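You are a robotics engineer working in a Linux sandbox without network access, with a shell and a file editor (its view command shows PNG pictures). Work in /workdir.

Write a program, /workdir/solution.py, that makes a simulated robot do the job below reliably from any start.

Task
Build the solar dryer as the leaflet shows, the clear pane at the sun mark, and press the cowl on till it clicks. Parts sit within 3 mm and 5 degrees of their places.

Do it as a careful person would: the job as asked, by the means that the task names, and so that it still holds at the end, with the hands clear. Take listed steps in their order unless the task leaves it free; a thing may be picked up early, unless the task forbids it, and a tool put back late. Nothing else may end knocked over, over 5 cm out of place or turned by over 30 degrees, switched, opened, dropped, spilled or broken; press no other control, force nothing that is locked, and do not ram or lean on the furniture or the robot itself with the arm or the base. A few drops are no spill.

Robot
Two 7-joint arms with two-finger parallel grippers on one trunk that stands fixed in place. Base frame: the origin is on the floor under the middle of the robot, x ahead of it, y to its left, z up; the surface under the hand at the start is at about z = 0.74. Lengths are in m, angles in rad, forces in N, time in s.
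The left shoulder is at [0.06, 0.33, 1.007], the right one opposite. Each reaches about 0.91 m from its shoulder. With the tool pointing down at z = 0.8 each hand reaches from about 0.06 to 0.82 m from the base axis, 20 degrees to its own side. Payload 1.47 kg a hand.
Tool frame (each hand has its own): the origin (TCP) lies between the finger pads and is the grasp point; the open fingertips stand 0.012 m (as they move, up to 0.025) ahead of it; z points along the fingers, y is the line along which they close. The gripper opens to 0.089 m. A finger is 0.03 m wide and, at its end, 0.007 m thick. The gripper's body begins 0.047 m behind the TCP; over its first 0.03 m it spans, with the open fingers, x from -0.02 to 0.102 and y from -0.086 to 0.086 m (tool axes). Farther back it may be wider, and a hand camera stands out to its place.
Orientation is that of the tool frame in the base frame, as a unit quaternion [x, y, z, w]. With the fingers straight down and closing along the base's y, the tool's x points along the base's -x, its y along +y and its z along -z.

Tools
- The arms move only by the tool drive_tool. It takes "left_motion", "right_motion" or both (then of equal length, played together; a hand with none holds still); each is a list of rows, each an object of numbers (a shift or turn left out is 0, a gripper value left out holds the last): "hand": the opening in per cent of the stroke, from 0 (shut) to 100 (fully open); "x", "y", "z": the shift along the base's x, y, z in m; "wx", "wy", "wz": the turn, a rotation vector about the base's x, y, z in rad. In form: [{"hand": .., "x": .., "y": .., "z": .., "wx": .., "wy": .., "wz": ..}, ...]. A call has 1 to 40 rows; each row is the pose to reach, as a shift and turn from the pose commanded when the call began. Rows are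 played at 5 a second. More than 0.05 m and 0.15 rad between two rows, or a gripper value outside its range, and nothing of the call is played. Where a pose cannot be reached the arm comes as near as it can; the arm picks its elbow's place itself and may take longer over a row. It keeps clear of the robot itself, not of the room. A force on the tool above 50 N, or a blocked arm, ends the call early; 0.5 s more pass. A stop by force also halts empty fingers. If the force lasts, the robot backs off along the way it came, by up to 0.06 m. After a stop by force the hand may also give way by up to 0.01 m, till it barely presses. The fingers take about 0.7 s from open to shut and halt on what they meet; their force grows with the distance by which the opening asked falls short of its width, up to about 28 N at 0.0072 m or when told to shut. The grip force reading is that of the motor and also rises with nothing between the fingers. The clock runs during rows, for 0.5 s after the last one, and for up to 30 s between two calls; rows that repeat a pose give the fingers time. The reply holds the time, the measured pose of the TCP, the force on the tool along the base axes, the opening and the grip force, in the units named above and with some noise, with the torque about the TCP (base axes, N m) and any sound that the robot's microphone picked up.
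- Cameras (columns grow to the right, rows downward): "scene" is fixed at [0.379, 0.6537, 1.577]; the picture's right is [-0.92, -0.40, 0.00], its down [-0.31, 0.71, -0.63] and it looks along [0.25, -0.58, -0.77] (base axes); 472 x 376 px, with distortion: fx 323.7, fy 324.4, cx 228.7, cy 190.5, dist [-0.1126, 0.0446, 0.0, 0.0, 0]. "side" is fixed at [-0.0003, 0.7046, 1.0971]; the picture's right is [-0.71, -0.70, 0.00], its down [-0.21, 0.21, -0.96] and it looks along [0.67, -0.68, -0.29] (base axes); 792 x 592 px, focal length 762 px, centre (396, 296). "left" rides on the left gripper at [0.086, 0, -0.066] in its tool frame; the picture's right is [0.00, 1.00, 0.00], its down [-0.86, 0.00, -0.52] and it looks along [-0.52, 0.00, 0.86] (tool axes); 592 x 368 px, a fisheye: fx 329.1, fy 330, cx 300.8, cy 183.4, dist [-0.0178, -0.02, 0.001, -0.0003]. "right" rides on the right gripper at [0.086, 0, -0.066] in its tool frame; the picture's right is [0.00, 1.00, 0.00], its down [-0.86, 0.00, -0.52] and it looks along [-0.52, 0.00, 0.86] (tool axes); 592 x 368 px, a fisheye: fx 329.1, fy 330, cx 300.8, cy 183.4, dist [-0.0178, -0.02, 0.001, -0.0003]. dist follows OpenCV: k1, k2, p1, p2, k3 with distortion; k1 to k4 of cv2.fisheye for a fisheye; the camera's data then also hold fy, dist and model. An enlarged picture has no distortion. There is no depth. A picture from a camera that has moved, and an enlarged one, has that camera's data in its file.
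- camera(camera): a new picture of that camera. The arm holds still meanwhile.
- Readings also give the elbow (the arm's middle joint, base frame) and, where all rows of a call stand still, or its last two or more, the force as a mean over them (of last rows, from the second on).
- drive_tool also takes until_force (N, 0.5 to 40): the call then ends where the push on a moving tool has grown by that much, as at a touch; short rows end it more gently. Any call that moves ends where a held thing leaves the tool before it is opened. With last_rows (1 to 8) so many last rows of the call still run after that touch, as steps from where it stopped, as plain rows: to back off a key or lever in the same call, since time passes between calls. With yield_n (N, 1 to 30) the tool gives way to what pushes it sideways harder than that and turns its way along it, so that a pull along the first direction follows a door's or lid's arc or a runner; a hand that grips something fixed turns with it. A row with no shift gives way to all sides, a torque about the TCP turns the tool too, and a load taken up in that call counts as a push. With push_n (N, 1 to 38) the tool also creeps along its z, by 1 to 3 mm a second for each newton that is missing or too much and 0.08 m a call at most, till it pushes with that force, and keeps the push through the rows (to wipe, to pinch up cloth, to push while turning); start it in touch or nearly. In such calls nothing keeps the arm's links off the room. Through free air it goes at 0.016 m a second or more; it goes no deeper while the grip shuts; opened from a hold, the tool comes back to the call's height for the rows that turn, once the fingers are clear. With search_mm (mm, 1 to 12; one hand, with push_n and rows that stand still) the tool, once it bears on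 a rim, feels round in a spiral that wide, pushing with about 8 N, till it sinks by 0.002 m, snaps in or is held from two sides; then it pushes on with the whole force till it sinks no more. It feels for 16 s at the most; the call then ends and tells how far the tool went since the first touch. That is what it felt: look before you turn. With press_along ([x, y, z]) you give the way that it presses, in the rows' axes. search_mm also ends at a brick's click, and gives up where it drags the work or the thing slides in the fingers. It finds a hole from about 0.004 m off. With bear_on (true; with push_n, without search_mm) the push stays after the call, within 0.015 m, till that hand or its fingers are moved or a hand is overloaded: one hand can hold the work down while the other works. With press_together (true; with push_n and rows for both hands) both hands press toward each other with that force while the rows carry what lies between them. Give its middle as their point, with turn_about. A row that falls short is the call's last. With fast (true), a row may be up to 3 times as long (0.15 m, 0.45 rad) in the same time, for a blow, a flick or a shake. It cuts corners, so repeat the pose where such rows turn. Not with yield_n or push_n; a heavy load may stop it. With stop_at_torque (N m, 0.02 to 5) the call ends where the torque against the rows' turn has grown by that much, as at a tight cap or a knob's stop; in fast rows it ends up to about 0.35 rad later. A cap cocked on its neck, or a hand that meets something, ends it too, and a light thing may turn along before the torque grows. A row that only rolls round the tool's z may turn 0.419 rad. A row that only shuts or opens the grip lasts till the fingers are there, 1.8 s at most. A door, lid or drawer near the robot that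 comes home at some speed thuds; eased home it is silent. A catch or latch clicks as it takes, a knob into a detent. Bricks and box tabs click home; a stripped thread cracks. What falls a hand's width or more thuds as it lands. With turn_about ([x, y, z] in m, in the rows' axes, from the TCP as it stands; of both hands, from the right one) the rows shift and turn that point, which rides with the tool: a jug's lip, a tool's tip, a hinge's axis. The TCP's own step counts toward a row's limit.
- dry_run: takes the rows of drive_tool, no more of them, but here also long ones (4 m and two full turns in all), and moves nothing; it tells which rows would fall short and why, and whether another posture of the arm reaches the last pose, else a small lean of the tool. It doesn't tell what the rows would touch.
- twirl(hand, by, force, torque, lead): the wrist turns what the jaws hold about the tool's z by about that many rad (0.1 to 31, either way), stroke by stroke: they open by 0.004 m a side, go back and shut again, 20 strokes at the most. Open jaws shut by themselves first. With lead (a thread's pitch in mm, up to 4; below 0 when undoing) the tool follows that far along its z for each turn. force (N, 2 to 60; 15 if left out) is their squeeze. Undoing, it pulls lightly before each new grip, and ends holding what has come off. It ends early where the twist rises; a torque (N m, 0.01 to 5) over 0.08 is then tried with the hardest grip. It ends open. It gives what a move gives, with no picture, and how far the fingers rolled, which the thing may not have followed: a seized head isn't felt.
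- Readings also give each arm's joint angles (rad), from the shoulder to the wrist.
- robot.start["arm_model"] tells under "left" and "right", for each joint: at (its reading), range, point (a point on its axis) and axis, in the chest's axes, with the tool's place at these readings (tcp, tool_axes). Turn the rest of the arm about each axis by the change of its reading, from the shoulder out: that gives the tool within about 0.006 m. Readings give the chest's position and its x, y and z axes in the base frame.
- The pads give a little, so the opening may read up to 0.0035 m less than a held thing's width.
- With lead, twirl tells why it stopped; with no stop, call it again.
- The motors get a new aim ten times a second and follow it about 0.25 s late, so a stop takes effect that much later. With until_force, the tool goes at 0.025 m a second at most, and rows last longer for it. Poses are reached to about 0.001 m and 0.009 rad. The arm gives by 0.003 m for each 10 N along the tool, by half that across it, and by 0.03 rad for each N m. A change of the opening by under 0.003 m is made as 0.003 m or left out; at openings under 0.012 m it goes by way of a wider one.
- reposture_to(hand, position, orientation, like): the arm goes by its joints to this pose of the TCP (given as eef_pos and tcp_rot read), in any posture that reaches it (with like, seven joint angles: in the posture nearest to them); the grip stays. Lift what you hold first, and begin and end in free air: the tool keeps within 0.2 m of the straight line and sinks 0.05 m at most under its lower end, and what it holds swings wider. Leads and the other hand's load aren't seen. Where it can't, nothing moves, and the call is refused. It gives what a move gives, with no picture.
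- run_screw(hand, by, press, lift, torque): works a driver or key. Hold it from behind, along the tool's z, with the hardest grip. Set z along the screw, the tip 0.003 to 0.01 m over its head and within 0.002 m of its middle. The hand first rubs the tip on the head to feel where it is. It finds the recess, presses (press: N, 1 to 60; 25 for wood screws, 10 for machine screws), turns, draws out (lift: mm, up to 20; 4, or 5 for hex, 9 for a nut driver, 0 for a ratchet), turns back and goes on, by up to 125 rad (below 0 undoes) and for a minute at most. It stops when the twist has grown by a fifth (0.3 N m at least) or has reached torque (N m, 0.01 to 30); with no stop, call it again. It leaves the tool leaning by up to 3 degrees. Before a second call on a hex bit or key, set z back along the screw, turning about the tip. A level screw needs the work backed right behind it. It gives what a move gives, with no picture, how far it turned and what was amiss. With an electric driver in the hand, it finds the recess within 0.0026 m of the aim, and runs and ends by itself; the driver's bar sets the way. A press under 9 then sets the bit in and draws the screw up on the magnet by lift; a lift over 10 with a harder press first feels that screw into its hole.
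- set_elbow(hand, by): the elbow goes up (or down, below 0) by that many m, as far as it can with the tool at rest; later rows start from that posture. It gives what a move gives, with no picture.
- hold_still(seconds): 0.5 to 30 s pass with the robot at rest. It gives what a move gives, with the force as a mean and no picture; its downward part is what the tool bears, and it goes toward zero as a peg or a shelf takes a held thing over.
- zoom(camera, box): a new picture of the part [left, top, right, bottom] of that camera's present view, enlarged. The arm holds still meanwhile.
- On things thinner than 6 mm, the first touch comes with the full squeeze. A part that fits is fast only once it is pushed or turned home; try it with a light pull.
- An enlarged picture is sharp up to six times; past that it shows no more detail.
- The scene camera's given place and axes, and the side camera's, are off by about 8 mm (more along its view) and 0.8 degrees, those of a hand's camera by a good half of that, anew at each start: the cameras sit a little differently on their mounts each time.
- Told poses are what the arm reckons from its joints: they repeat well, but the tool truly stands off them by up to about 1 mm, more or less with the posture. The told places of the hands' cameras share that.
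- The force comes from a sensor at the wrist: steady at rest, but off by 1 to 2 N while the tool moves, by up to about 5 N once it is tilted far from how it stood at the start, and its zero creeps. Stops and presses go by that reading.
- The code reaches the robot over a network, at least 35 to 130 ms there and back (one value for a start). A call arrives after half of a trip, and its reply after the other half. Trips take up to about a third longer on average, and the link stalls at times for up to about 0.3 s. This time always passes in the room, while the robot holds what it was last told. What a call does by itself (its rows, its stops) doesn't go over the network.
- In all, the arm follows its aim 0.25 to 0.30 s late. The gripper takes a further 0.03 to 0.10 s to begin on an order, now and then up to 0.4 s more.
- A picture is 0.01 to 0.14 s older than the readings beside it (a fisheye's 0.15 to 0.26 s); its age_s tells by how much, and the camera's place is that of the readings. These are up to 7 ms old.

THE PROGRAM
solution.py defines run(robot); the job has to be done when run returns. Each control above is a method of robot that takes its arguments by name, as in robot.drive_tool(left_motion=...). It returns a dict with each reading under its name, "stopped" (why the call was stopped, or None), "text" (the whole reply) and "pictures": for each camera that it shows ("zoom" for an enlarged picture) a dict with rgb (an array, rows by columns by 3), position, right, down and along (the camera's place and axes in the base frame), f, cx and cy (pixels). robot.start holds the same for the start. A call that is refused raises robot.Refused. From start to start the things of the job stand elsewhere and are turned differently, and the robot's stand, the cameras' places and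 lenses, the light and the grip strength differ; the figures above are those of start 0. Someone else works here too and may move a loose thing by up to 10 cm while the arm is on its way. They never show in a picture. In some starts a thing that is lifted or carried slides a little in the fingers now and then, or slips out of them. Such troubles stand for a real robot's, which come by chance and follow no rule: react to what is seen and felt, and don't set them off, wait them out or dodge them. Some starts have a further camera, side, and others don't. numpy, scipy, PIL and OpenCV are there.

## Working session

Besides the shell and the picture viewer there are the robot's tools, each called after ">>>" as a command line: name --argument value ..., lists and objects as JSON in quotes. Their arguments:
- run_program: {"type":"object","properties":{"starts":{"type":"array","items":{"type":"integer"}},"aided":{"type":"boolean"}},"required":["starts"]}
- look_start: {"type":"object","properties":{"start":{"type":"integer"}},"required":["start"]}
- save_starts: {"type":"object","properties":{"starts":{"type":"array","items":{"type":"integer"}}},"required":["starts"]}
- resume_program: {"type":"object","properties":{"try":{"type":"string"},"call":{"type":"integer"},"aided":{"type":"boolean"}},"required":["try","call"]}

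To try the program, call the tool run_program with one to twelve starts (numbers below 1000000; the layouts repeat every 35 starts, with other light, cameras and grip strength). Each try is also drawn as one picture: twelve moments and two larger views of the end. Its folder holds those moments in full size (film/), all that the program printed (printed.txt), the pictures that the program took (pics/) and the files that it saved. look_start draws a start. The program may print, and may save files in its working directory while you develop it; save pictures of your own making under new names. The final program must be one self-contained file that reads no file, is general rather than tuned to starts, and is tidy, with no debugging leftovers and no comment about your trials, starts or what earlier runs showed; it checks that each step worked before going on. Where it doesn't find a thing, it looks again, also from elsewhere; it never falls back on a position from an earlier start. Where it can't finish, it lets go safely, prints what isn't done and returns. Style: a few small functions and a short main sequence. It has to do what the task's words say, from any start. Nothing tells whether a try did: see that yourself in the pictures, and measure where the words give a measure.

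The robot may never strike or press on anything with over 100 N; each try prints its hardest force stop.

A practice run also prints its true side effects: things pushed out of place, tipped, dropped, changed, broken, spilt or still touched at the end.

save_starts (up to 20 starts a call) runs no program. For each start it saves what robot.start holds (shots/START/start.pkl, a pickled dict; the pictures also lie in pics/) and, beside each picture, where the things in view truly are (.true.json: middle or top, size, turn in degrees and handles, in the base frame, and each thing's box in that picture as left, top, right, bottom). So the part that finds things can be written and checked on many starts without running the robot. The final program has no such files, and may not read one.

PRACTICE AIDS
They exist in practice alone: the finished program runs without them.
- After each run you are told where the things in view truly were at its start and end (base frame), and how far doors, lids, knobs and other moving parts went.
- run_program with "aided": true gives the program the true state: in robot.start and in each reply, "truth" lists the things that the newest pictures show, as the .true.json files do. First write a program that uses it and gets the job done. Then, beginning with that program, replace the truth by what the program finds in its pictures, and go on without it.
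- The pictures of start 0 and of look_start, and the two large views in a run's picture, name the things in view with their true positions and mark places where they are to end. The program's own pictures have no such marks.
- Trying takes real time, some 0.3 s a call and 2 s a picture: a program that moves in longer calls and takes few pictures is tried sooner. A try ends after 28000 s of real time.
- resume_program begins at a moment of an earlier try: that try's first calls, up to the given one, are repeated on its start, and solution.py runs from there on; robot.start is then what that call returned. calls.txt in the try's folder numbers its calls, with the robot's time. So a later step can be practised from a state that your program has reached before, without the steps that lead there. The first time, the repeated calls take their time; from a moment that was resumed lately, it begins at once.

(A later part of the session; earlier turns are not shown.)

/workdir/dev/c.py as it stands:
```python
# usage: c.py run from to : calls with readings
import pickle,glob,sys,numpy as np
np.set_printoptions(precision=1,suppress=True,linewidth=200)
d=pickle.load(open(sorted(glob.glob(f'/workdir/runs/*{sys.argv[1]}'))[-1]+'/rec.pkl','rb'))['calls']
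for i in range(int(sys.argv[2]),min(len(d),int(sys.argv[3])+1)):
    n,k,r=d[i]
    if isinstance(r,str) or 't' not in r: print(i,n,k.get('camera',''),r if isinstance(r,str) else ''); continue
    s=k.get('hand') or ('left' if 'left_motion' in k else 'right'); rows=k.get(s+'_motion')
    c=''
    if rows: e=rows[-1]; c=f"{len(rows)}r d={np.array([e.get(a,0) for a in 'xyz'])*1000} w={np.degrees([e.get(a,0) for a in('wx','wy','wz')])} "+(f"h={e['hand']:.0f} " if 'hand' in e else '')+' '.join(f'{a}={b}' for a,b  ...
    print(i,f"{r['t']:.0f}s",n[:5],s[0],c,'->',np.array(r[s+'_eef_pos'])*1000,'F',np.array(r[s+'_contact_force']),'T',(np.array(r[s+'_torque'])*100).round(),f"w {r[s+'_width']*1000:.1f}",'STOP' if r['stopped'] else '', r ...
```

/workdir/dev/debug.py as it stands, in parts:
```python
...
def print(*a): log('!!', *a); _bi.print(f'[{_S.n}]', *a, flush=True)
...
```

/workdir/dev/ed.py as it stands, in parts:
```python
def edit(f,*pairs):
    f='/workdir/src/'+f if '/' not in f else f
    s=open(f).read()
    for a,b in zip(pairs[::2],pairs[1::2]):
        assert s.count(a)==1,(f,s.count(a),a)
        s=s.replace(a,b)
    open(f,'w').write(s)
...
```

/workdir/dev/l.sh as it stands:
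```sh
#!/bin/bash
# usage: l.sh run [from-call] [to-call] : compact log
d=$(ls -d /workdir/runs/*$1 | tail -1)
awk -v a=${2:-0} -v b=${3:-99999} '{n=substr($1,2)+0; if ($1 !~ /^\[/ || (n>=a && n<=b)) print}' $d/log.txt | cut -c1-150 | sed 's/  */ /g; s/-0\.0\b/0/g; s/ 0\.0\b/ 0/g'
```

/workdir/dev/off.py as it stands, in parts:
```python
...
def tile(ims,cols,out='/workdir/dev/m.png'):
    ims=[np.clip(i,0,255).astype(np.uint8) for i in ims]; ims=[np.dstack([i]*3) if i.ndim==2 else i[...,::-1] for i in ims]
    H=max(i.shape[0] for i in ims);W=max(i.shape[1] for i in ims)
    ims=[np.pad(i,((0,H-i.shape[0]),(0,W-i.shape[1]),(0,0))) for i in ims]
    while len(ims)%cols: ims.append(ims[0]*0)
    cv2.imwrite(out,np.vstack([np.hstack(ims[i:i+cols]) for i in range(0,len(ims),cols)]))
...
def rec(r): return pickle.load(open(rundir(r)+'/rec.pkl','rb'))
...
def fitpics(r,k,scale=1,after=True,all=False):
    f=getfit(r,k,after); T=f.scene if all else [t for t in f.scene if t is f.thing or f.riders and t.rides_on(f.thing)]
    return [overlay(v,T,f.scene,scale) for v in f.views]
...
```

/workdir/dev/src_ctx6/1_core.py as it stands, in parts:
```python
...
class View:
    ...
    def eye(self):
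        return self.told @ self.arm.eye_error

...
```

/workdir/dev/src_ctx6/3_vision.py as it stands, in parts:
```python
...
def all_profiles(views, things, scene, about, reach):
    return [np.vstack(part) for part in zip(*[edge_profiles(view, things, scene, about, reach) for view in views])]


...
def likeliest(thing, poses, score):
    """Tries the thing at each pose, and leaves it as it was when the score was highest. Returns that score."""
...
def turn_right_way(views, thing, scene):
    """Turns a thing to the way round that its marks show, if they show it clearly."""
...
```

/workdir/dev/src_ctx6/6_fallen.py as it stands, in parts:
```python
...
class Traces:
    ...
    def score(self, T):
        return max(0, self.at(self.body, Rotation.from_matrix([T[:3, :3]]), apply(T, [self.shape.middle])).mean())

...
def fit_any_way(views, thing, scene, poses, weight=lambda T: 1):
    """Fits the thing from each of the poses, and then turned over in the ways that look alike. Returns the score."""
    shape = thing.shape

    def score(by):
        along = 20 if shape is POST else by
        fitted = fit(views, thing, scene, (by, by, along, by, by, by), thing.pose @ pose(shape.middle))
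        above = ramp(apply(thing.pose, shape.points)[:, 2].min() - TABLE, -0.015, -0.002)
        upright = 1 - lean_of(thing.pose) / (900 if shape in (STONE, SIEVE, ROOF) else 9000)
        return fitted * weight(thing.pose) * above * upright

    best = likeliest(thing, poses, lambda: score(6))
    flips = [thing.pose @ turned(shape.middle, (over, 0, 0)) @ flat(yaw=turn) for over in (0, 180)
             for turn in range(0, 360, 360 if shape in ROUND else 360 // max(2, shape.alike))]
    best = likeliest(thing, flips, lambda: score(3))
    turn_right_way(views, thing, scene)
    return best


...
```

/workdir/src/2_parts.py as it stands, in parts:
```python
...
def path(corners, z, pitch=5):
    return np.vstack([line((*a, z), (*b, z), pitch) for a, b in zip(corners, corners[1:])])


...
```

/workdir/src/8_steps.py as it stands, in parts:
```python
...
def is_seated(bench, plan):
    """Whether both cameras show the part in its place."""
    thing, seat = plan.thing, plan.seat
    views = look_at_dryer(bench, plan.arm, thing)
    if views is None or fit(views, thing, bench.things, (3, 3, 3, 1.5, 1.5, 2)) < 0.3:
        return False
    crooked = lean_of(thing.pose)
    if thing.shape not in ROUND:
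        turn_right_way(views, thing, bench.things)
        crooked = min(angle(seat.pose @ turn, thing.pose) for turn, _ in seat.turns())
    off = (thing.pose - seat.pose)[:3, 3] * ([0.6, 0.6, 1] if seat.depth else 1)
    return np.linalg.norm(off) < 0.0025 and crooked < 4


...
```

```bash
cd /workdir && dev/l.sh 022_start1 85 215 | grep -v "fit#.*post\|REFUSED" | head -70; dev/l.sh 022_start1 440 510 | grep -v "fit#.*post"
```

```text
[87 150s] fit#74 stand + l 0.78 d= 0.3 0 0 0 0 0
[87 150s] plan post left cost 1.00 pick [557. 337. 892.] hd 89 tilt 26 put [ 614. -137. 894.] hd -91
[89 154s] fit#76 stand + l 0.69 d= 0.2 0.1 0 0 0 -0.2
[89 154s] plan post left cost 0.85 pick [557. 337. 892.] hd 89 tilt 26 put [ 614. -137. 894.] hd -91
[92 158s] fit#78 stand + l 0.70 d= 0.2 0 0 0 0 -0.1
[94 164s] took, width 0.0239
[96 168s] drawn load 0.40
[96 168s] way [556 337 959] [483 195 959] [465 160 959] [465 160 959] [584 -78 959] [ 614 -137 959]
[97 170s] stopped: stopped in row 2 (left hand): the held thing left the tool; the commanded pose is now the measured one
[97 170s] !! Trying again: the post slipped out.
[106 185s] fit#80 base + r 0.87 d= -1.9 0.4 0 0 0 -0.1
[106 185s] fit#81 base + r 0.86 d= 0 0 0 0 0 0
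[127 227s] examine#88 post 0.63 from [567. 414. 765.] to [566. 412. 764.] lean 99
[127 227s] FOUND post True [567. 418. 763.] lean 99 yaw 177 truth [567. 418. 764.] tilt 100 yaw 89.0
[127 227s] MOUNT post
[127 227s] plan post None
[127 227s] plan None left cost 0.16 pick [566. 408. 783.] hd 86 tilt 9 put [566. 408. 783.] hd 86
[129 237s] plan post None
[129 237s] plan post None
[129 237s] plan None left cost 0.01 pick [566. 408. 783.] hd 86 tilt 9 put [566. 408. 783.] hd 86
[134 248s] took, width 0.0239
[135 250s] meet right seat True cost 0.00 543.5 51.8 1015.4 42.5 -4.9 12.7 grip -5.6 0 145.8 180.0 -18.0 0
[140 258s] HANDED to left 0.0239
[140 258s] plan post None
[140 258s] meet right seat True cost 0.00 543.5 51.3 1015.0 42.0 -4.9 12.7 grip -5.6 0 145.8 180.0 -18.0 0
[146 273s] HANDED to left 0.0239
[146 273s] plan post None
[146 273s] meet right seat True cost 0.00 544.0 52.5 1016.0 43.1 -4.5 11.5 grip -5.6 0 145.8 180.0 -18.0 0
[152 288s] HANDED to left 0.0239
[152 288s] plan post None
[152 288s] meet right seat True cost 0.00 543.6 51.4 1015.0 42.1 -4.8 12.5 grip -5.6 0 145.8 180.0 -18.0 0
[158 302s] HANDED to left 0.0239
[158 302s] plan post None
[158 302s] meet right seat True cost 0.00 544.0 52.5 1016.0 43.2 -4.5 11.4 grip -5.6 0 145.8 180.0 -18.0 0
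[164 316s] HANDED to left 0.0239
[164 316s] plan post None
[164 316s] meet right seat True cost 0.00 543.6 51.5 1015.1 42.1 -4.8 12.5 grip -5.6 0 145.8 180.0 -18.0 0
[170 329s] HANDED to left 0.0239
[170 329s] plan post None
[170 329s] !! Trying again: the post could not be gripped the right way.
[172 334s] plan place None
[172 334s] plan table None
[172 334s] plan table None
[172 334s] plan table None
[172 334s] plan table None
[172 334s] plan table None
[172 334s] plan table None
[172 334s] plan table None
[172 334s] plan table None
[182 360s] fit#166 base + r 0.74 d= 0.2 0.2 0 0 0 0
[182 360s] fit#167 base + r 0.75 d= 0 0 0 0 0 0
[203 404s] examine#174 post 0.31 from [622. -18. 778.] to [621. -18. 773.] lean 91
[203 404s] FOUND post True [622. -24. 773.] lean 91 yaw -174 truth [620. -13. 774.] tilt 90 yaw -174.0
[203 404s] MOUNT post
[203 404s] plan post None
[203 404s] plan None right cost 0.83 pick [620. -11. 791.] hd 96 tilt 2 put [620. -11. 791.] hd 96
[205 413s] plan post None
[205 413s] plan post None
[205 413s] plan None right cost 0.68 pick [620. -11. 791.] hd 96 tilt 2 put [620. -11. 791.] hd 96
[210 425s] took, width 0.0239
[211 427s] meet left seat True cost 0.05 550.2 -45.3 1009.7 -36.0 0 0 grip 0 5.6 145.8 -180.0 -18.0 -90.0
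[440 869s] MOUNT lower sieve
[440 869s] plan upper sieve right cost 0.23 pick [413. 262. 773.] hd 24 tilt 10 put [498. -47. 883.] hd 89
[440 869s] plan upper sieve left cost 0.19 pick [ 309. -256. 773.] hd -118 tilt 10 put [498. -71. 883.] hd -91
[440 869s] plan lower sieve left cost 0.99 pick [ 316. -243. 773.] hd -118 tilt 10 put [498. -56. 839.] hd -91
[443 877s] fit#314 sieve + l 0.76 d= -2.1 0.3 0 0 0 -0.1
[443 877s] plan lower sieve left cost 0.84 pick [ 315. -244. 773.] hd -118 tilt 10 put [498. -56. 839.] hd -91
[446 882s] fit#315 sieve + l 0.76 d= 0 -0.1 0 0 0 0
[448 888s] took, width 0.0099
[449 890s] way [ 315 -245 844] [ 371 -218 844] [ 371 -218 988] [ 390 -209 988] [ 390 -209 988] [350 -73 988] [350 -73 844] [344 -54 844]
[457 903s] lookout 8 600.6 -166.5 993.6 180.0 29.0 -40.0
[461 908s] fit#316 base + lr 0.48 d= 0.3 2.8 0 0 0 -0.1
[461 908s] fit#317 base + l 0.54 d= -0.9 -1.3 -1.3 0.1 -0.1 0.1
[461 908s] fit#318 base + r 0.64 d= -0.2 1.1 0.4 0 0.2 -0.1
[461 908s] fit#323.. best sieve 0.87 d= -0.3 -0.8 -0.8 -0.1 0.1 -0.1
[466 926s] IN lower sieve True rel goal -0.2 -0.7 0.6 0 0 -0.1 F [-0.4 0.5 0.5] calls 5
[471 931s] fit#327 base + lr 0.43 d= 0.5 1.2 0 0 0 0
[471 931s] fit#328 base + l 0.60 d= -0.5 -2.4 -0.9 -0.2 0.2 0
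[471 931s] fit#329 base + r 0.63 d= -0.2 2.1 -0.4 0.3 -0.2 0
[471 931s] fit#330 sieve lr 0.64 d= 3.1 -0.1 -0.2 0.1 0.4 0.2
[471 931s] SEATED lower sieve False 3.2 -0.8 0.4 0.1 0.3 0.1
[472 936s] !! Trying again: the lower sieve does not sit right.
[477 945s] fit#331 base + r 0.57 d= -1.3 0.5 0 0 0 0.1
[477 945s] fit#332 base + r 0.57 d= 0 0.1 0 0 0 0
[477 945s] MOUNT lower sieve
[477 945s] plan lower sieve left cost 0.95 pick [500. -51. 839.] hd -91 tilt 10 put [499. -54. 838.] hd -91
[480 954s] fit#333 base + l 0.56 d= 1.6 -0.4 0 0 0 0
[480 954s] fit#334 sieve l 0.59 d= -2.3 -0.1 0 0 0 0
[480 954s] plan lower sieve left cost 0.80 pick [500. -55. 839.] hd -91 tilt 10 put [499. -56. 838.] hd -91
[483 960s] fit#335 base + l 0.64 d= -0.1 -0.1 0 0 0 -0.1
[483 960s] fit#336 sieve l 0.68 d= -0.2 -0.1 0.1 -0.3 0 0
[485 967s] took, width 0.0099
[487 975s] way [346 -53 844] [345 -53 844] [345 -53 844] [345 -53 844]
[489 977s] lookout 7 444.1 -223.2 993.5 -180.0 29.0 -100.0
[493 984s] fit#337 base + lr 0.50 d= 1.1 1.2 0 0 0 -0.1
[493 984s] fit#338 base + l 0.56 d= -1.4 -0.2 -1.2 0 -0.1 0
[493 984s] fit#339 base + r 0.58 d= 0.8 0.6 0.6 0 0 0
[493 984s] fit#344.. best sieve 0.82 d= 0.6 -0.5 -0.2 -0.3 0.1 0
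[500 1004s] IN lower sieve True rel goal -0.5 -0.1 0.3 -0.4 0 0.1 F [-0.4 0.8 0.5] calls 7
[505 1008s] fit#348 base + lr 0.44 d= 0.9 0.6 0 0 0 -0.2
[505 1008s] fit#349 base + l 0.65 d= -0.9 -1.7 -0.4 -0.2 0.2 0.2
[505 1008s] fit#350 base + r 0.60 d= 0.7 1.7 0.1 0.2 -0.1 -0.1
[505 1008s] fit#351 sieve lr 0.61 d= 1.3 -0.2 -0.3 0.3 -0.3 0.3
[505 1008s] SEATED lower sieve True 1.1 -0.2 0 -0.1 -0.3 0.4
[506 1015s] MOUNT upper sieve
[506 1015s] plan upper sieve right cost 0.23 pick [413. 262. 773.] hd 24 tilt 10 put [499. -46. 883.] hd 89
```

```bash
cd /workdir && dev/l.sh 022_start1 134 153; dev/l.sh 022_start1 210 235;  python dev/c.py 022_start1 135 141 | cut -c1-220; cat dev/v.py
```

```text
[134 248s] took, width 0.0239
[135 250s] meet right seat True cost 0.00 543.5 51.8 1015.4 42.5 -4.9 12.7 grip -5.6 0 145.8 180.0 -18.0 0
[140 258s] fit#112.. best post 0.62 d= 0.7 3.1 -2.5 0.9 0.1 -0.5
[140 258s] fit#113.. best post 0.74 d= 0.1 0.1 155.0 180.0 0 -179.4
[140 258s] HANDED to left 0.0239
[140 258s] plan post None
[140 258s] meet right seat True cost 0.00 543.5 51.3 1015.0 42.0 -4.9 12.7 grip -5.6 0 145.8 180.0 -18.0 0
[146 273s] fit#121.. best post 0.49 d= 0.8 -0.1 -10.7 0 0 1.7
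[146 273s] fit#122.. best post 0.72 d= 0 0.1 153.9 -179.9 0 -180.0
[146 273s] HANDED to left 0.0239
[146 273s] plan post None
[146 273s] meet right seat True cost 0.00 544.0 52.5 1016.0 43.1 -4.5 11.5 grip -5.6 0 145.8 180.0 -18.0 0
[152 288s] fit#130.. best post 0.63 d= 0.6 -0.4 -10.3 -0.1 0 1.4
[152 288s] fit#131.. best post 0.74 d= 0.1 0 154.4 180.0 0 -179.5
[152 288s] HANDED to left 0.0239
[152 288s] plan post None
[152 288s] meet right seat True cost 0.00 543.6 51.4 1015.0 42.1 -4.8 12.5 grip -5.6 0 145.8 180.0 -18.0 0
[210 425s] took, width 0.0239
[211 427s] meet left seat True cost 0.05 550.2 -45.3 1009.7 -36.0 0 0 grip 0 5.6 145.8 -180.0 -18.0 -90.0
[213 430s] REFUSED reposture_to it found no way there; nothing moved
[218 440s] fit#198.. best post 0.50 d= 0.3 0.4 0.2 0.6 -0.4 -0.3
[218 440s] fit#199.. best post 0.66 d= 0 0 154.0 180.0 0 89.9
[218 440s] HANDED to right 0.0239
[218 440s] plan post right cost 0.46 pick [ 550. -19. 1077.] hd -90 tilt 54 put [ 614. -161. 832.] hd -49
[218 440s] way [ 550 -19 1013] [ 579 -84 1013] [ 582 -90 1013] [ 582 -90 1013] [ 611 -156 1013] [ 614 -161 1013]
[225 459s] lookout 27 414.4 -100.2 1014.0 180.0 29.0 180.0
[229 465s] fit#207 base + rl 0.67 d= 0.9 -1.8 0 0 0 0.1
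[229 465s] fit#208 base + r 0.84 d= 1.6 1.6 -0.8 -0.1 0.1 -0.2
[229 465s] fit#209 base + l 0.87 d= -1.6 -1.5 0.5 0 0.1 0.2
[229 465s] fit#210.. best post 0.66 d= -0.8 0.9 -1.6 0.2 -0.2 0.3
[233 474s] IN post True rel goal -0.2 -0.1 0.3 -0.1 0.1 -0.1 F [-0.1 0.7 0. ] calls 4
135 250s drive l 5r d=[-0.2  0.  20. ] w=[0. 0. 0.]  -> [565.4 406.9 802.5] F [-0.2  0.3 -0.4] T [-4. -3.  0.] w 23.9  
136 252s drive l 9r d=[  0.    0.  269.4] w=[0. 0. 0.]  -> [ 565.1  406.5 1071.7] F [ 0.1  0.2 -0.9] T [-3.  0. -1.] w 23.9  
137 256s repos l  -> [ 545.1   16.9 1078.5] F [-0.4  0.2 -0.5] T [-3. -4.  3.] w 23.9  
138 258s repos r  -> [ 531.2 -110.7 1182.8] F [ 0.2  0.3 -0.4] T [ 0.  0. -1.] w 88.9  
139 zoom left 
140 zoom right 
141 263s repos r  -> [ 350.4 -519.7 1149.9] F [0.  0.1 0.1] T [-1.  0. -2.] w 88.9  
# usage: v.py cols scale run:fit[a|b] ...
exec(open('/workdir/dev/off.py').read())
ims=[]
for a in sys.argv[3:]:
    r,k=a.split(':'); ims+=fitpics(r,int(k.rstrip('ab')),float(sys.argv[2]),'b' not in k,'a' in k)
tile(ims,int(sys.argv[1]))
```

```bash
cd /workdir && python - <<'EOF'
exec(open('/workdir/dev/off.py').read())
ims=[]
for k in (113,122):
    F=rec('022_start1')['fits']; print([round(float(F[j]['score']),2) for j in range(k,k+8)])
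    best=max(range(k,k+8),key=lambda j:F[j]['score'])
    ims+=fitpics('022_start1',k,0.75)+fitpics('022_start1',best,0.75)
tile(ims,4)
EOF
```

```text
[0.66, 0.71, 0.58, 0.48, 0.65, 0.67, 0.75, 0.75]
[0.47, 0.51, 0.38, 0.39, 0.65, 0.66, 0.74, 0.71]
```

View /workdir/dev/m.png

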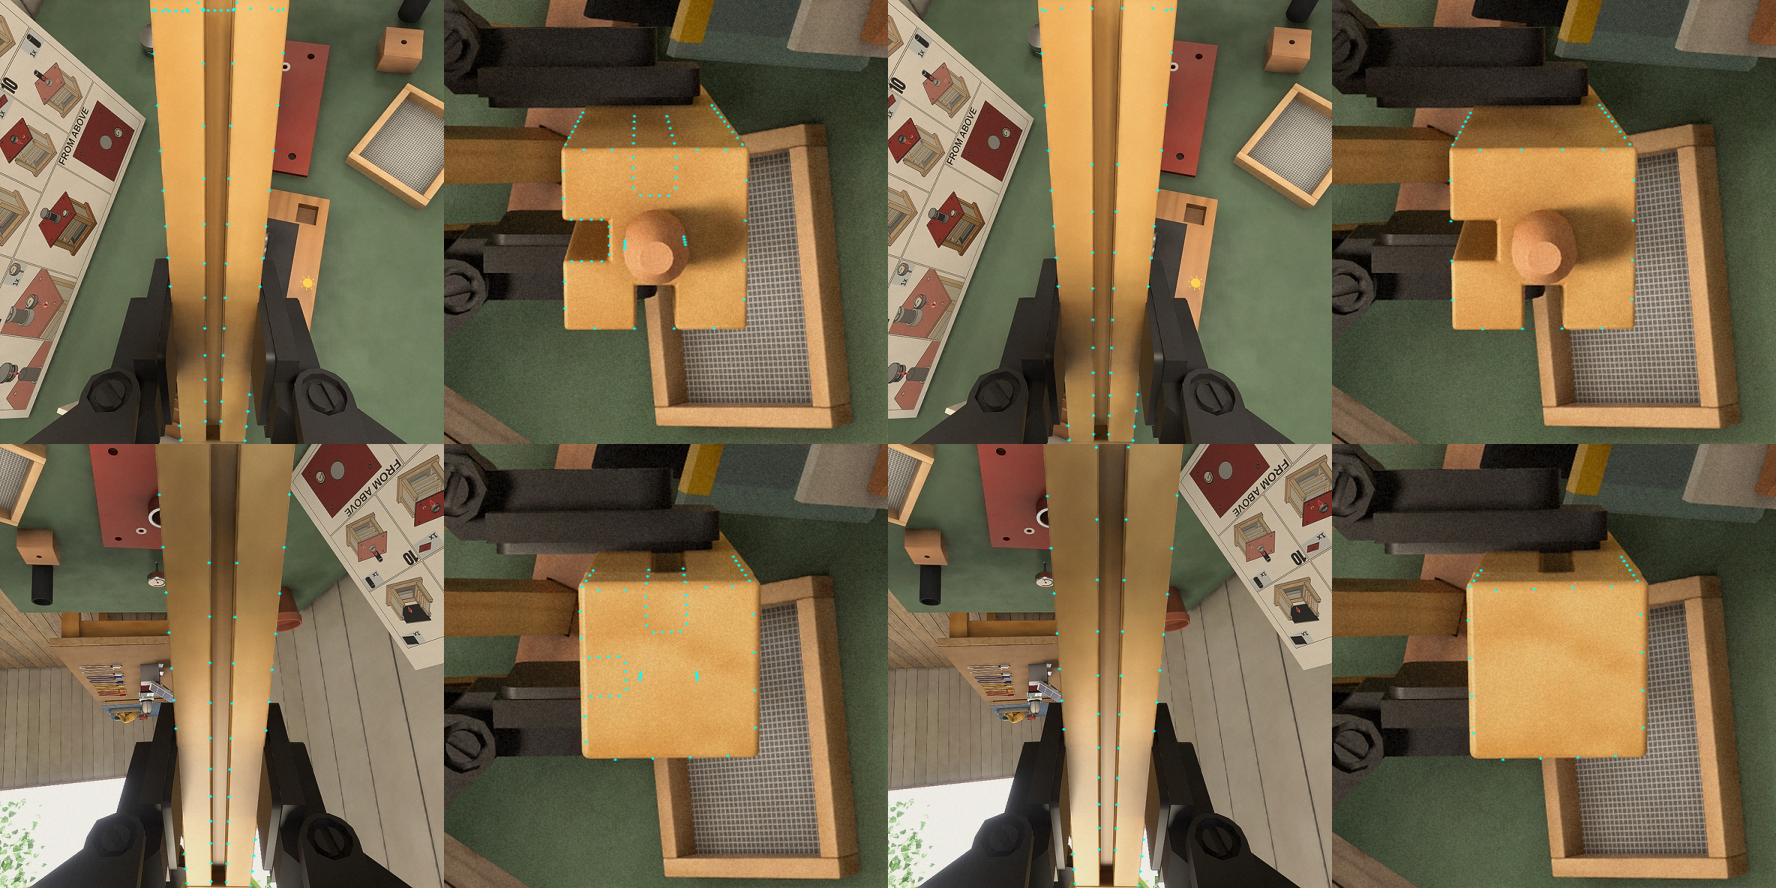

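```bash
cd /workdir && cat > /tmp/e4.py <<'EOF'
import sys; sys.path.insert(0,'dev'); from ed import *
edit('6_fallen.py',
"""    best = likeliest(thing, flips, lambda: score(3))
    turn_right_way(views, thing, scene)
    return best
""", """    likeliest(thing, flips, lambda: (score(3) - 0.55 * best) * len(all_profiles(views, [thing], scene, np.eye(4), 1)[0]))
    turn_right_way(views, thing, scene)
    return score(2)
""")
edit('8_steps.py', "([0.6, 0.6, 1] if seat.depth else 1)", "([0.6, 0.6, 1] if seat.depth else [0.4, 0.9, 1])")
EOF
python /tmp/e4.py; grep -H "FOUND\|examine#" runs/02[0-2]_*/log.txt | sed 's/runs.//; s/.log.txt//; s/  */ /g' | cut -c1-170; dev/l.sh 022_start8 80 100;  dev/l.sh 022_start8 430 470 | grep -v "fit#.*post"; dev/l.sh 022_start8 590 690 | grep -v "fit#.*post"
```

```text
020_start0:[124 237s] FOUND stone True [455. 393. 751.] lean 0 yaw -112 truth [457. 396. 751.] tilt 0 yaw -112.0
020_start0:[249 454s] FOUND post True [652. 407. 827.] lean 7 yaw 1 truth [653. 398. 829.] tilt 0 yaw 2.0
020_start1:[525 932s] FOUND cowl True [ 615. -523. 757.] lean 155 yaw 177 truth [ 614. -523. 760.] tilt 153 yaw 68.0
020_start1:[594 1080s] FOUND thermometer True [ 558. -476. 758.] lean 93 yaw -80 truth [ 545. -482. 759.] tilt 90 yaw -80.0
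020_start1:[617 1128s] FOUND thermometer True [ 557. -478. 772.] lean 92 yaw -80 truth [ 545. -482. 759.] tilt 90 yaw -80.0
020_start1:[640 1182s] FOUND thermometer True [ 557. -476. 772.] lean 92 yaw -80 truth [ 545. -482. 759.] tilt 90 yaw -80.0
020_start1:[663 1256s] FOUND thermometer True [ 547. -481. 764.] lean 91 yaw -80 truth [ 545. -482. 759.] tilt 90 yaw -80.0
020_start1:[686 1316s] FOUND thermometer True [ 547. -479. 765.] lean 91 yaw -80 truth [ 545. -482. 759.] tilt 90 yaw -80.0
020_start1:[709 1382s] FOUND thermometer True [ 557. -476. 764.] lean 92 yaw -80 truth [ 545. -482. 759.] tilt 90 yaw -80.0
020_start1:[733 1435s] FOUND thermometer True [ 540. -462. 758.] lean 92 yaw 9 truth [ 545. -482. 759.] tilt 90 yaw -80.0
020_start1:[756 1489s] FOUND thermometer True [ 557. -477. 767.] lean 92 yaw -80 truth [ 545. -482. 759.] tilt 90 yaw -80.0
020_start1:[785 1559s] FOUND thermometer True [ 752. -245. 766.] lean 90 yaw 177 truth [ 545. -482. 759.] tilt 90 yaw -80.0
020_start1:[809 1614s] FOUND thermometer True [ 557. -477. 772.] lean 92 yaw -80 truth [ 545. -482. 759.] tilt 90 yaw -80.0
020_start1:[832 1674s] FOUND thermometer True [ 558. -482. 764.] lean 92 yaw -80 truth [ 545. -482. 759.] tilt 90 yaw -80.0
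020_start1:[855 1734s] FOUND thermometer True [ 557. -478. 770.] lean 92 yaw -80 truth [ 545. -482. 759.] tilt 90 yaw -80.0
020_start1:[878 1788s] FOUND thermometer True [ 558. -482. 762.] lean 93 yaw -80 truth [ 545. -482. 759.] tilt 90 yaw -80.0
020_start1:[901 1848s] FOUND thermometer True [ 558. -479. 765.] lean 93 yaw -80 truth [ 545. -482. 759.] tilt 90 yaw -80.0
020_start1:[924 1909s] FOUND thermometer True [ 546. -479. 781.] lean 91 yaw -86 truth [ 545. -482. 759.] tilt 90 yaw -80.0
020_start1:[947 1964s] FOUND thermometer True [ 547. -478. 768.] lean 91 yaw -80 truth [ 545. -482. 759.] tilt 90 yaw -80.0
020_start1:[971 2026s] FOUND thermometer True [ 558. -479. 766.] lean 93 yaw -80 truth [ 545. -482. 759.] tilt 90 yaw -80.0
020_start1:[994 2084s] FOUND thermometer True [ 558. -480. 767.] lean 92 yaw -80 truth [ 545. -482. 759.] tilt 90 yaw -80.0
020_start1:[1017 2134s] FOUND thermometer True [ 557. -476. 763.] lean 92 yaw -80 truth [ 545. -482. 759.] tilt 90 yaw -80.0
020_start1:[1040 2189s] FOUND thermometer True [ 557. -477. 771.] lean 92 yaw -80 truth [ 545. -482. 759.] tilt 90 yaw -80.0
020_start1:[1063 2258s] FOUND thermometer True [ 557. -479. 769.] lean 92 yaw -80 truth [ 545. -482. 759.] tilt 90 yaw -80.0
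020_start1:[1092 2336s] FOUND thermometer True [ 557. -477. 768.] lean 92 yaw -80 truth [ 545. -482. 759.] tilt 90 yaw -80.0
020_start1:[1115 2385s] FOUND thermometer True [ 557. -477. 773.] lean 92 yaw -80 truth [ 545. -482. 759.] tilt 90 yaw -80.0
020_start1:[1139 2449s] FOUND thermometer True [ 557. -477. 770.] lean 92 yaw -80 truth [ 545. -482. 759.] tilt 90 yaw -80.0
020_start1:[1168 2544s] FOUND thermometer True [ 557. -478. 768.] lean 92 yaw -80 truth [ 545. -482. 759.] tilt 90 yaw -80.0
020_start1:[1191 2594s] FOUND thermometer True [ 557. -476. 772.] lean 93 yaw -80 truth [ 545. -482. 759.] tilt 90 yaw -80.0
020_start1:[1214 2658s] FOUND thermometer True [ 557. -477. 767.] lean 92 yaw -80 truth [ 545. -482. 759.] tilt 90 yaw -80.0
020_start1:[1237 2719s] FOUND thermometer True [ 558. -482. 761.] lean 93 yaw -81 truth [ 545. -482. 759.] tilt 90 yaw -80.0
020_start1:[1260 2777s] FOUND thermometer True [ 557. -476. 768.] lean 92 yaw -80 truth [ 545. -482. 759.] tilt 90 yaw -80.0
020_start1:[1283 2846s] FOUND thermometer True [ 558. -481. 760.] lean 93 yaw -80 truth [ 545. -482. 759.] tilt 90 yaw -80.0
020_start1:[1307 2899s] FOUND thermometer True [ 557. -477. 765.] lean 92 yaw -80 truth [ 545. -482. 759.] tilt 90 yaw -80.0
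020_start1:[1330 2958s] FOUND thermometer True [792. 113. 792.] lean 89 yaw 87 truth [ 545. -482. 759.] tilt 90 yaw -80.0
020_start11:[47 93s] FOUND thermometer True [ 541. -423. 760.] lean 179 yaw 0 truth [ 536. -423. 765.] tilt 163 yaw 111.0
020_start5:[526 945s] FOUND roof True [ 915. -381. 753.] lean 0 yaw 85 truth [ 914. -381. 753.] tilt 0 yaw 85.0
020_start5:[653 1169s] FOUND cowl True [ 919. -103. 771.] lean 94 yaw 18 truth [ 819. -434. 760.] tilt 153 yaw -33.0
020_start5:[683 1236s] FOUND cowl True [ 825. -433. 768.] lean 159 yaw -89 truth [ 821. -433. 760.] tilt 153 yaw -33.0
020_start6:[60 147s] FOUND thermometer True [642. 243. 878.] lean 92 yaw -6 truth [ 475. -338. 760.] tilt 180 yaw 23.0
020_start6:[384 684s] FOUND runner wall False [-0. 10. 68.] lean 0 yaw 0 truth [ 520. -119. 830.] tilt 0 yaw -180.0
020_start6:[415 743s] FOUND runner wall True [686. 147. 751.] lean 92 yaw -5 truth [677. 65. 752.] tilt 90 yaw -6.0
020_start8:[102 182s] FOUND thermometer True [ 881. -414. 775.] lean 95 yaw -87 truth [ 626. -1039. 19.] tilt 90 yaw 6.0
020_start8:[613 1092s] FOUND thermometer True [ 881. -408. 768.] lean 89 yaw 1 truth [ 626. -1039. 19.] tilt 90 yaw 6.0
020_start8:[637 1141s] FOUND thermometer True [ 842. -416. 760.] lean 71 yaw 92 truth [ 626. -1039. 19.] tilt 90 yaw 6.0
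020_start8:[661 1194s] FOUND thermometer True [ 881. -414. 774.] lean 95 yaw -87 truth [ 626. -1039. 19.] tilt 90 yaw 6.0
020_start8:[685 1250s] FOUND thermometer True [ 880. -408. 772.] lean 89 yaw 1 truth [ 626. -1039. 19.] tilt 90 yaw 6.0
020_start8:[709 1302s] FOUND thermometer True [ 882. -413. 762.] lean 95 yaw -87 truth [ 626. -1039. 19.] tilt 90 yaw 6.0
021_start14:[47 93s] examine#60 thermometer 0.43 from [ 916. -244. 780.] to [ 918. -244. 775.] lean 1
021_start14:[47 93s] FOUND thermometer True [ 919. -245. 760.] lean 0 yaw -160 truth [ 918. -245. 761.] tilt 0 yaw -160.0
021_start17:[323 563s] examine#185 black panel 0.46 from [754. 267. 813.] to [753. 266. 814.] lean 0
021_start17:[323 563s] FOUND black panel True [753. 266. 814.] lean 0 yaw -13 truth [753. 267. 814.] tilt 0 yaw -13.0
021_start17:[613 1121s] examine#324 thermometer 0.37 from [ 840. -441. 763.] to [ 838. -439. 759.] lean 90
021_start17:[613 1121s] FOUND thermometer True [ 854. -440. 759.] lean 90 yaw -95 truth [ 853. -440. 759.] tilt 90 yaw -95.0
021_start17:[636 1174s] examine#376 thermometer 0.30 from [ 839. -442. 763.] to [ 841. -439. 760.] lean 104
021_start17:[636 1174s] FOUND thermometer True [ 856. -440. 764.] lean 104 yaw 71 truth [ 853. -440. 759.] tilt 90 yaw -95.0
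021_start17:[659 1232s] examine#428 thermometer 0.30 from [ 847. -434. 759.] to [ 841. -439. 759.] lean 89
021_start17:[659 1232s] FOUND thermometer True [ 825. -438. 759.] lean 89 yaw -95 truth [ 853. -440. 759.] tilt 90 yaw -95.0
021_start17:[694 1310s] examine#484 thermometer 0.30 from [ 837. -441. 764.] to [ 842. -439. 757.] lean 90
021_start17:[694 1310s] FOUND thermometer True [ 827. -438. 757.] lean 90 yaw -95 truth [ 853. -440. 759.] tilt 90 yaw -95.0
021_start17:[719 1367s] examine#538 thermometer 0.30 from [ 841. -439. 764.] to [ 839. -439. 756.] lean 90
021_start17:[719 1367s] FOUND thermometer True [ 854. -440. 756.] lean 90 yaw -95 truth [ 853. -440. 759.] tilt 90 yaw -95.0
021_start19:[47 94s] examine#60 stone 0.35 from [600. 513. 749.] to [599. 513. 750.] lean 2
021_start19:[47 94s] FOUND stone True [599. 513. 751.] lean 0 yaw 172 truth [598. 511. 751.] tilt 0 yaw 172.0
021_start19:[825 1479s] examine#353 thermometer 0.30 from [ 504. -323. 757.] to [ 506. -321. 760.] lean 92
021_start19:[825 1479s] FOUND thermometer True [ 522. -320. 761.] lean 92 yaw -87 truth [ 492. -321. 759.] tilt 90 yaw -86.0
021_start19:[850 1534s] examine#410 thermometer 0.30 from [ 505. -321. 759.] to [ 506. -321. 759.] lean 91
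021_start19:[850 1534s] FOUND thermometer True [ 522. -320. 760.] lean 91 yaw -87 truth [ 492. -321. 759.] tilt 90 yaw -86.0
021_start19:[875 1591s] examine#467 thermometer 0.26 from [ 507. -321. 759.] to [ 505. -322. 766.] lean 97
021_start19:[882 1615s] examine#511 thermometer 0.18 from [840. 123. 745.] to [855. 138. 755.] lean 95
021_start19:[889 1642s] examine#555 thermometer 0.29 from [ 495. -322. 772.] to [ 505. -321. 760.] lean 95
021_start19:[889 1642s] FOUND thermometer True [ 490. -322. 761.] lean 95 yaw 94 truth [ 492. -321. 759.] tilt 90 yaw -86.0
021_start19:[980 1813s] examine#636 thermometer 0.31 from [ 488. -205. 758.] to [ 481. -210. 756.] lean 58
021_start19:[980 1813s] FOUND thermometer True [ 493. -206. 748.] lean 58 yaw -138 truth [ 493. -205. 752.] tilt 58 yaw -137.0
022_start1:[127 227s] examine#88 post 0.63 from [567. 414. 765.] to [566. 412. 764.] lean 99
022_start1:[127 227s] FOUND post True [567. 418. 763.] lean 99 yaw 177 truth [567. 418. 764.] tilt 100 yaw 89.0
022_start1:[203 404s] examine#174 post 0.31 from [622. -18. 778.] to [621. -18. 773.] lean 91
022_start1:[203 404s] FOUND post True [622. -24. 773.] lean 91 yaw -174 truth [620. -13. 774.] tilt 90 yaw -174.0
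022_start8:[631 1238s] examine#334 roof 0.71 from [ 716. -362. 744.] to [ 716. -362. 743.] lean 0
022_start8:[631 1238s] FOUND roof True [ 716. -362. 753.] lean 0 yaw -81 truth [ 716. -361. 753.] tilt 0 yaw -80.0
022_start8:[670 1322s] examine#356 roof 0.69 from [ 717. -362. 744.] to [ 717. -363. 743.] lean 0
022_start8:[670 1322s] FOUND roof True [ 717. -363. 753.] lean 0 yaw -81 truth [ 716. -362. 753.] tilt 0 yaw -80.0
[82 171s] fit#60 base + r 0.93 d= -0.8 0.6 0 0 0 0
[82 171s] fit#61 base + r 0.93 d= 0 0 0 0 0 0
[82 171s] plan table right cost 0.00 pick [648. -99. 785.] hd 90 tilt 0 put [565. -90. 785.] hd 90
[85 176s] fit#62 base + r 0.93 d= 0.5 -0.7 0 0 0 0.1
[85 176s] fit#63 base + r 0.93 d= 0 0 0 0 0 0
[92 191s] !! Trying again: the base was not gripped.
[97 199s] fit#64 base + r 0.14 d= -2.0 5.1 0 0 0 0
[97 199s] fit#65 base + r 0.14 d= 0 0 0 0 0 0
[98 199s] spot base 0.88 620.9 -84.9 740.0 0 0 -89.8 moved 30
[99 199s] fit#69 base + r 0.95 d= 0.5 -0.2 0 0 0 0
[99 199s] fit#70 base + r 0.95 d= 0 0 0 0 0 0
[99 199s] site 565.0 -90.0 740.0 0 0 -90.0 []
[99 199s] plan table right cost 0.15 pick [621. -85. 785.] hd 90 tilt 0 put [565. -90. 785.] hd 90
[444 841s] IN lower sieve False rel goal 0.1 154.1 4.7 0.1 0.3 0 F [-0.1 -1.1 -0.7] calls 18
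[448 843s] fit#236 base + rl 0.50 d= -1.9 0 0 0 0 0.1
[448 843s] fit#237 base + r 0.57 d= 1.4 -0.1 0.2 0 0 -0.2
[448 843s] fit#238 base + l 0.66 d= -1.2 0.3 -0.9 0 0.2 0.2
[448 843s] fit#243.. best sieve 0.80 d= 10.3 0.2 0.3 1.1 -0.7 0.1
[455 863s] IN lower sieve False rel goal -0.8 -0.8 5.4 0 0.3 0.1 F [-0.6 -1.2 1.3] calls 7
[459 868s] fit#247 base + rl 0.49 d= -1.6 0 0 0 0 0.2
[459 868s] fit#248 base + r 0.60 d= 2.0 -0.1 0.4 0.2 0.1 -0.2
[459 868s] fit#249 base + l 0.65 d= -1.7 0.3 -0.9 -0.2 0.1 0.2
[459 868s] fit#254.. best sieve 0.84 d= -0.8 0.1 -0.3 0.3 0 -0.5
[466 887s] IN lower sieve False rel goal -0.3 0.4 5.7 0 0 0 F [-0.8 -1. 0.9] calls 7
[467 892s] !! Trying again: the lower sieve did not go in.
[469 897s] plan place right cost 0.04 pick [361. -98. 852.] hd 90 tilt 19 put [ 556. -338. 782.] hd -92
[469 897s] way [359 -98 997] [ 481 -236 997] [ 481 -236 922] [ 518 -278 922] [ 518 -278 922] [ 553 -333 922] [ 553 -333 822] [ 556 -338 822]
[590 1153s] MOUNT roof
[590 1153s] plan roof right cost 0.34 pick [ 714. -358. 776.] hd -64 tilt 18 put [567. -94. 938.] hd 105
[594 1162s] fit#322 roof + r 0.75 d= 0.9 1.3 0 0 0 -0.1
[594 1162s] fit#323 roof + r 0.84 d= 0 0 0 0 0 0
[594 1162s] plan roof right cost 0.03 pick [ 713. -359. 775.] hd -65 tilt 10 put [565. -86. 937.] hd -75
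[597 1167s] fit#324 roof + r 0.55 d= -0.1 0 0 0 0 -0.2
[597 1167s] fit#325 roof + r 0.55 d= -0.1 -0.1 0 0 0 0
[599 1173s] took, width 0.0445
[600 1176s] stopped: stopped in row 5 (right hand): the held thing left the tool; the commanded pose is now the measured one
[600 1176s] !! Trying again: the roof slipped out.
[602 1178s] stopped: stopped in row 1 (right hand): the held thing left the tool; the commanded pose is now the measured one
[610 1193s] fit#326 base + r 0.61 d= 1.7 0.3 0 0 0 -0.4
[610 1193s] fit#327 base + r 0.61 d= 0 0 0 0 0 0
[631 1238s] fit#334.. best roof 0.66 d= -0.4 0.5 -1.3 0.1 0.4 -0.1
[631 1238s] fit#340.. best roof 0.71 d= -0.1 0 -0.2 0 0 180.0
[631 1238s] examine#334 roof 0.71 from [ 716. -362. 744.] to [ 716. -362. 743.] lean 0
[631 1238s] FOUND roof True [ 716. -362. 753.] lean 0 yaw -81 truth [ 716. -361. 753.] tilt 0 yaw -80.0
[631 1238s] MOUNT roof
[631 1238s] plan roof right cost 0.06 pick [ 713. -369. 777.] hd 69 tilt 26 put [563. -97. 939.] hd 60
[633 1246s] fit#344 roof + r 0.89 d= 0.4 -0.5 0 0 0 0
[633 1246s] fit#345 roof + r 0.89 d= 0 0 0 0 0 0
[633 1246s] plan roof right cost 0.01 pick [ 714. -367. 776.] hd 69 tilt 18 put [564. -95. 938.] hd 60
[636 1250s] fit#346 roof + r 0.75 d= -0.8 0.3 0 0 0 0.1
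[636 1250s] fit#347 roof + r 0.75 d= 0.1 0 0 0 0 0
[638 1257s] took, width 0.0461
[639 1259s] stopped: stopped in row 5 (right hand): the held thing left the tool; the commanded pose is now the measured one
[639 1259s] !! Trying again: the roof slipped out.
[649 1275s] fit#348 base + r 0.60 d= 0.3 -0.1 0 0 0 0
[649 1275s] fit#349 base + r 0.60 d= 0 0 0 0 0 0
[670 1322s] fit#356.. best roof 0.65 d= -0.4 0.2 -0.8 -0.1 0.2 0.1
[670 1322s] fit#362.. best roof 0.69 d= -0.1 0 0 0 0 180.0
[670 1322s] examine#356 roof 0.69 from [ 717. -362. 744.] to [ 717. -363. 743.] lean 0
[670 1322s] FOUND roof True [ 717. -363. 753.] lean 0 yaw -81 truth [ 716. -362. 753.] tilt 0 yaw -80.0
[670 1322s] MOUNT roof
[670 1322s] plan roof right cost 0.06 pick [ 714. -369. 777.] hd 69 tilt 26 put [563. -97. 939.] hd 60
[672 1331s] fit#366 roof + r 0.89 d= 0.1 0.1 0 0 0 -0.1
[672 1331s] fit#367 roof + r 0.89 d= 0 0 0 0 0 0
[672 1331s] plan roof right cost 0.01 pick [ 715. -367. 776.] hd 69 tilt 18 put [564. -95. 938.] hd 60
[675 1335s] fit#368 roof + r 0.71 d= -0.2 -0.5 0 0 0 0.2
[675 1335s] fit#369 roof + r 0.71 d= 0 0.1 0 0 0 0
[677 1342s] took, width 0.0461
[678 1343s] way [ 714 -367 804] [ 700 -352 804] [ 699 -351 804] [ 699 -351 804] [ 689 -331 804] [ 689 -331 979] [564 -95 979]
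[685 1354s] lookout 14 482.3 54.3 1055.1 180.0 29.0 120.0
[689 1360s] fit#370 base + rl 0.60 d= -2.4 0.2 0 0 0 0.3
[689 1360s] fit#371 base + r 0.00 d= 0 0 0 0 0 0
[689 1360s] fit#372 base + l 0.62 d= -0.5 -0.2 0.5 0 0 0
[689 1360s] fit#377.. best roof 0.60 d= -1.0 1.0 0.6 0 -0.2 0.3
```

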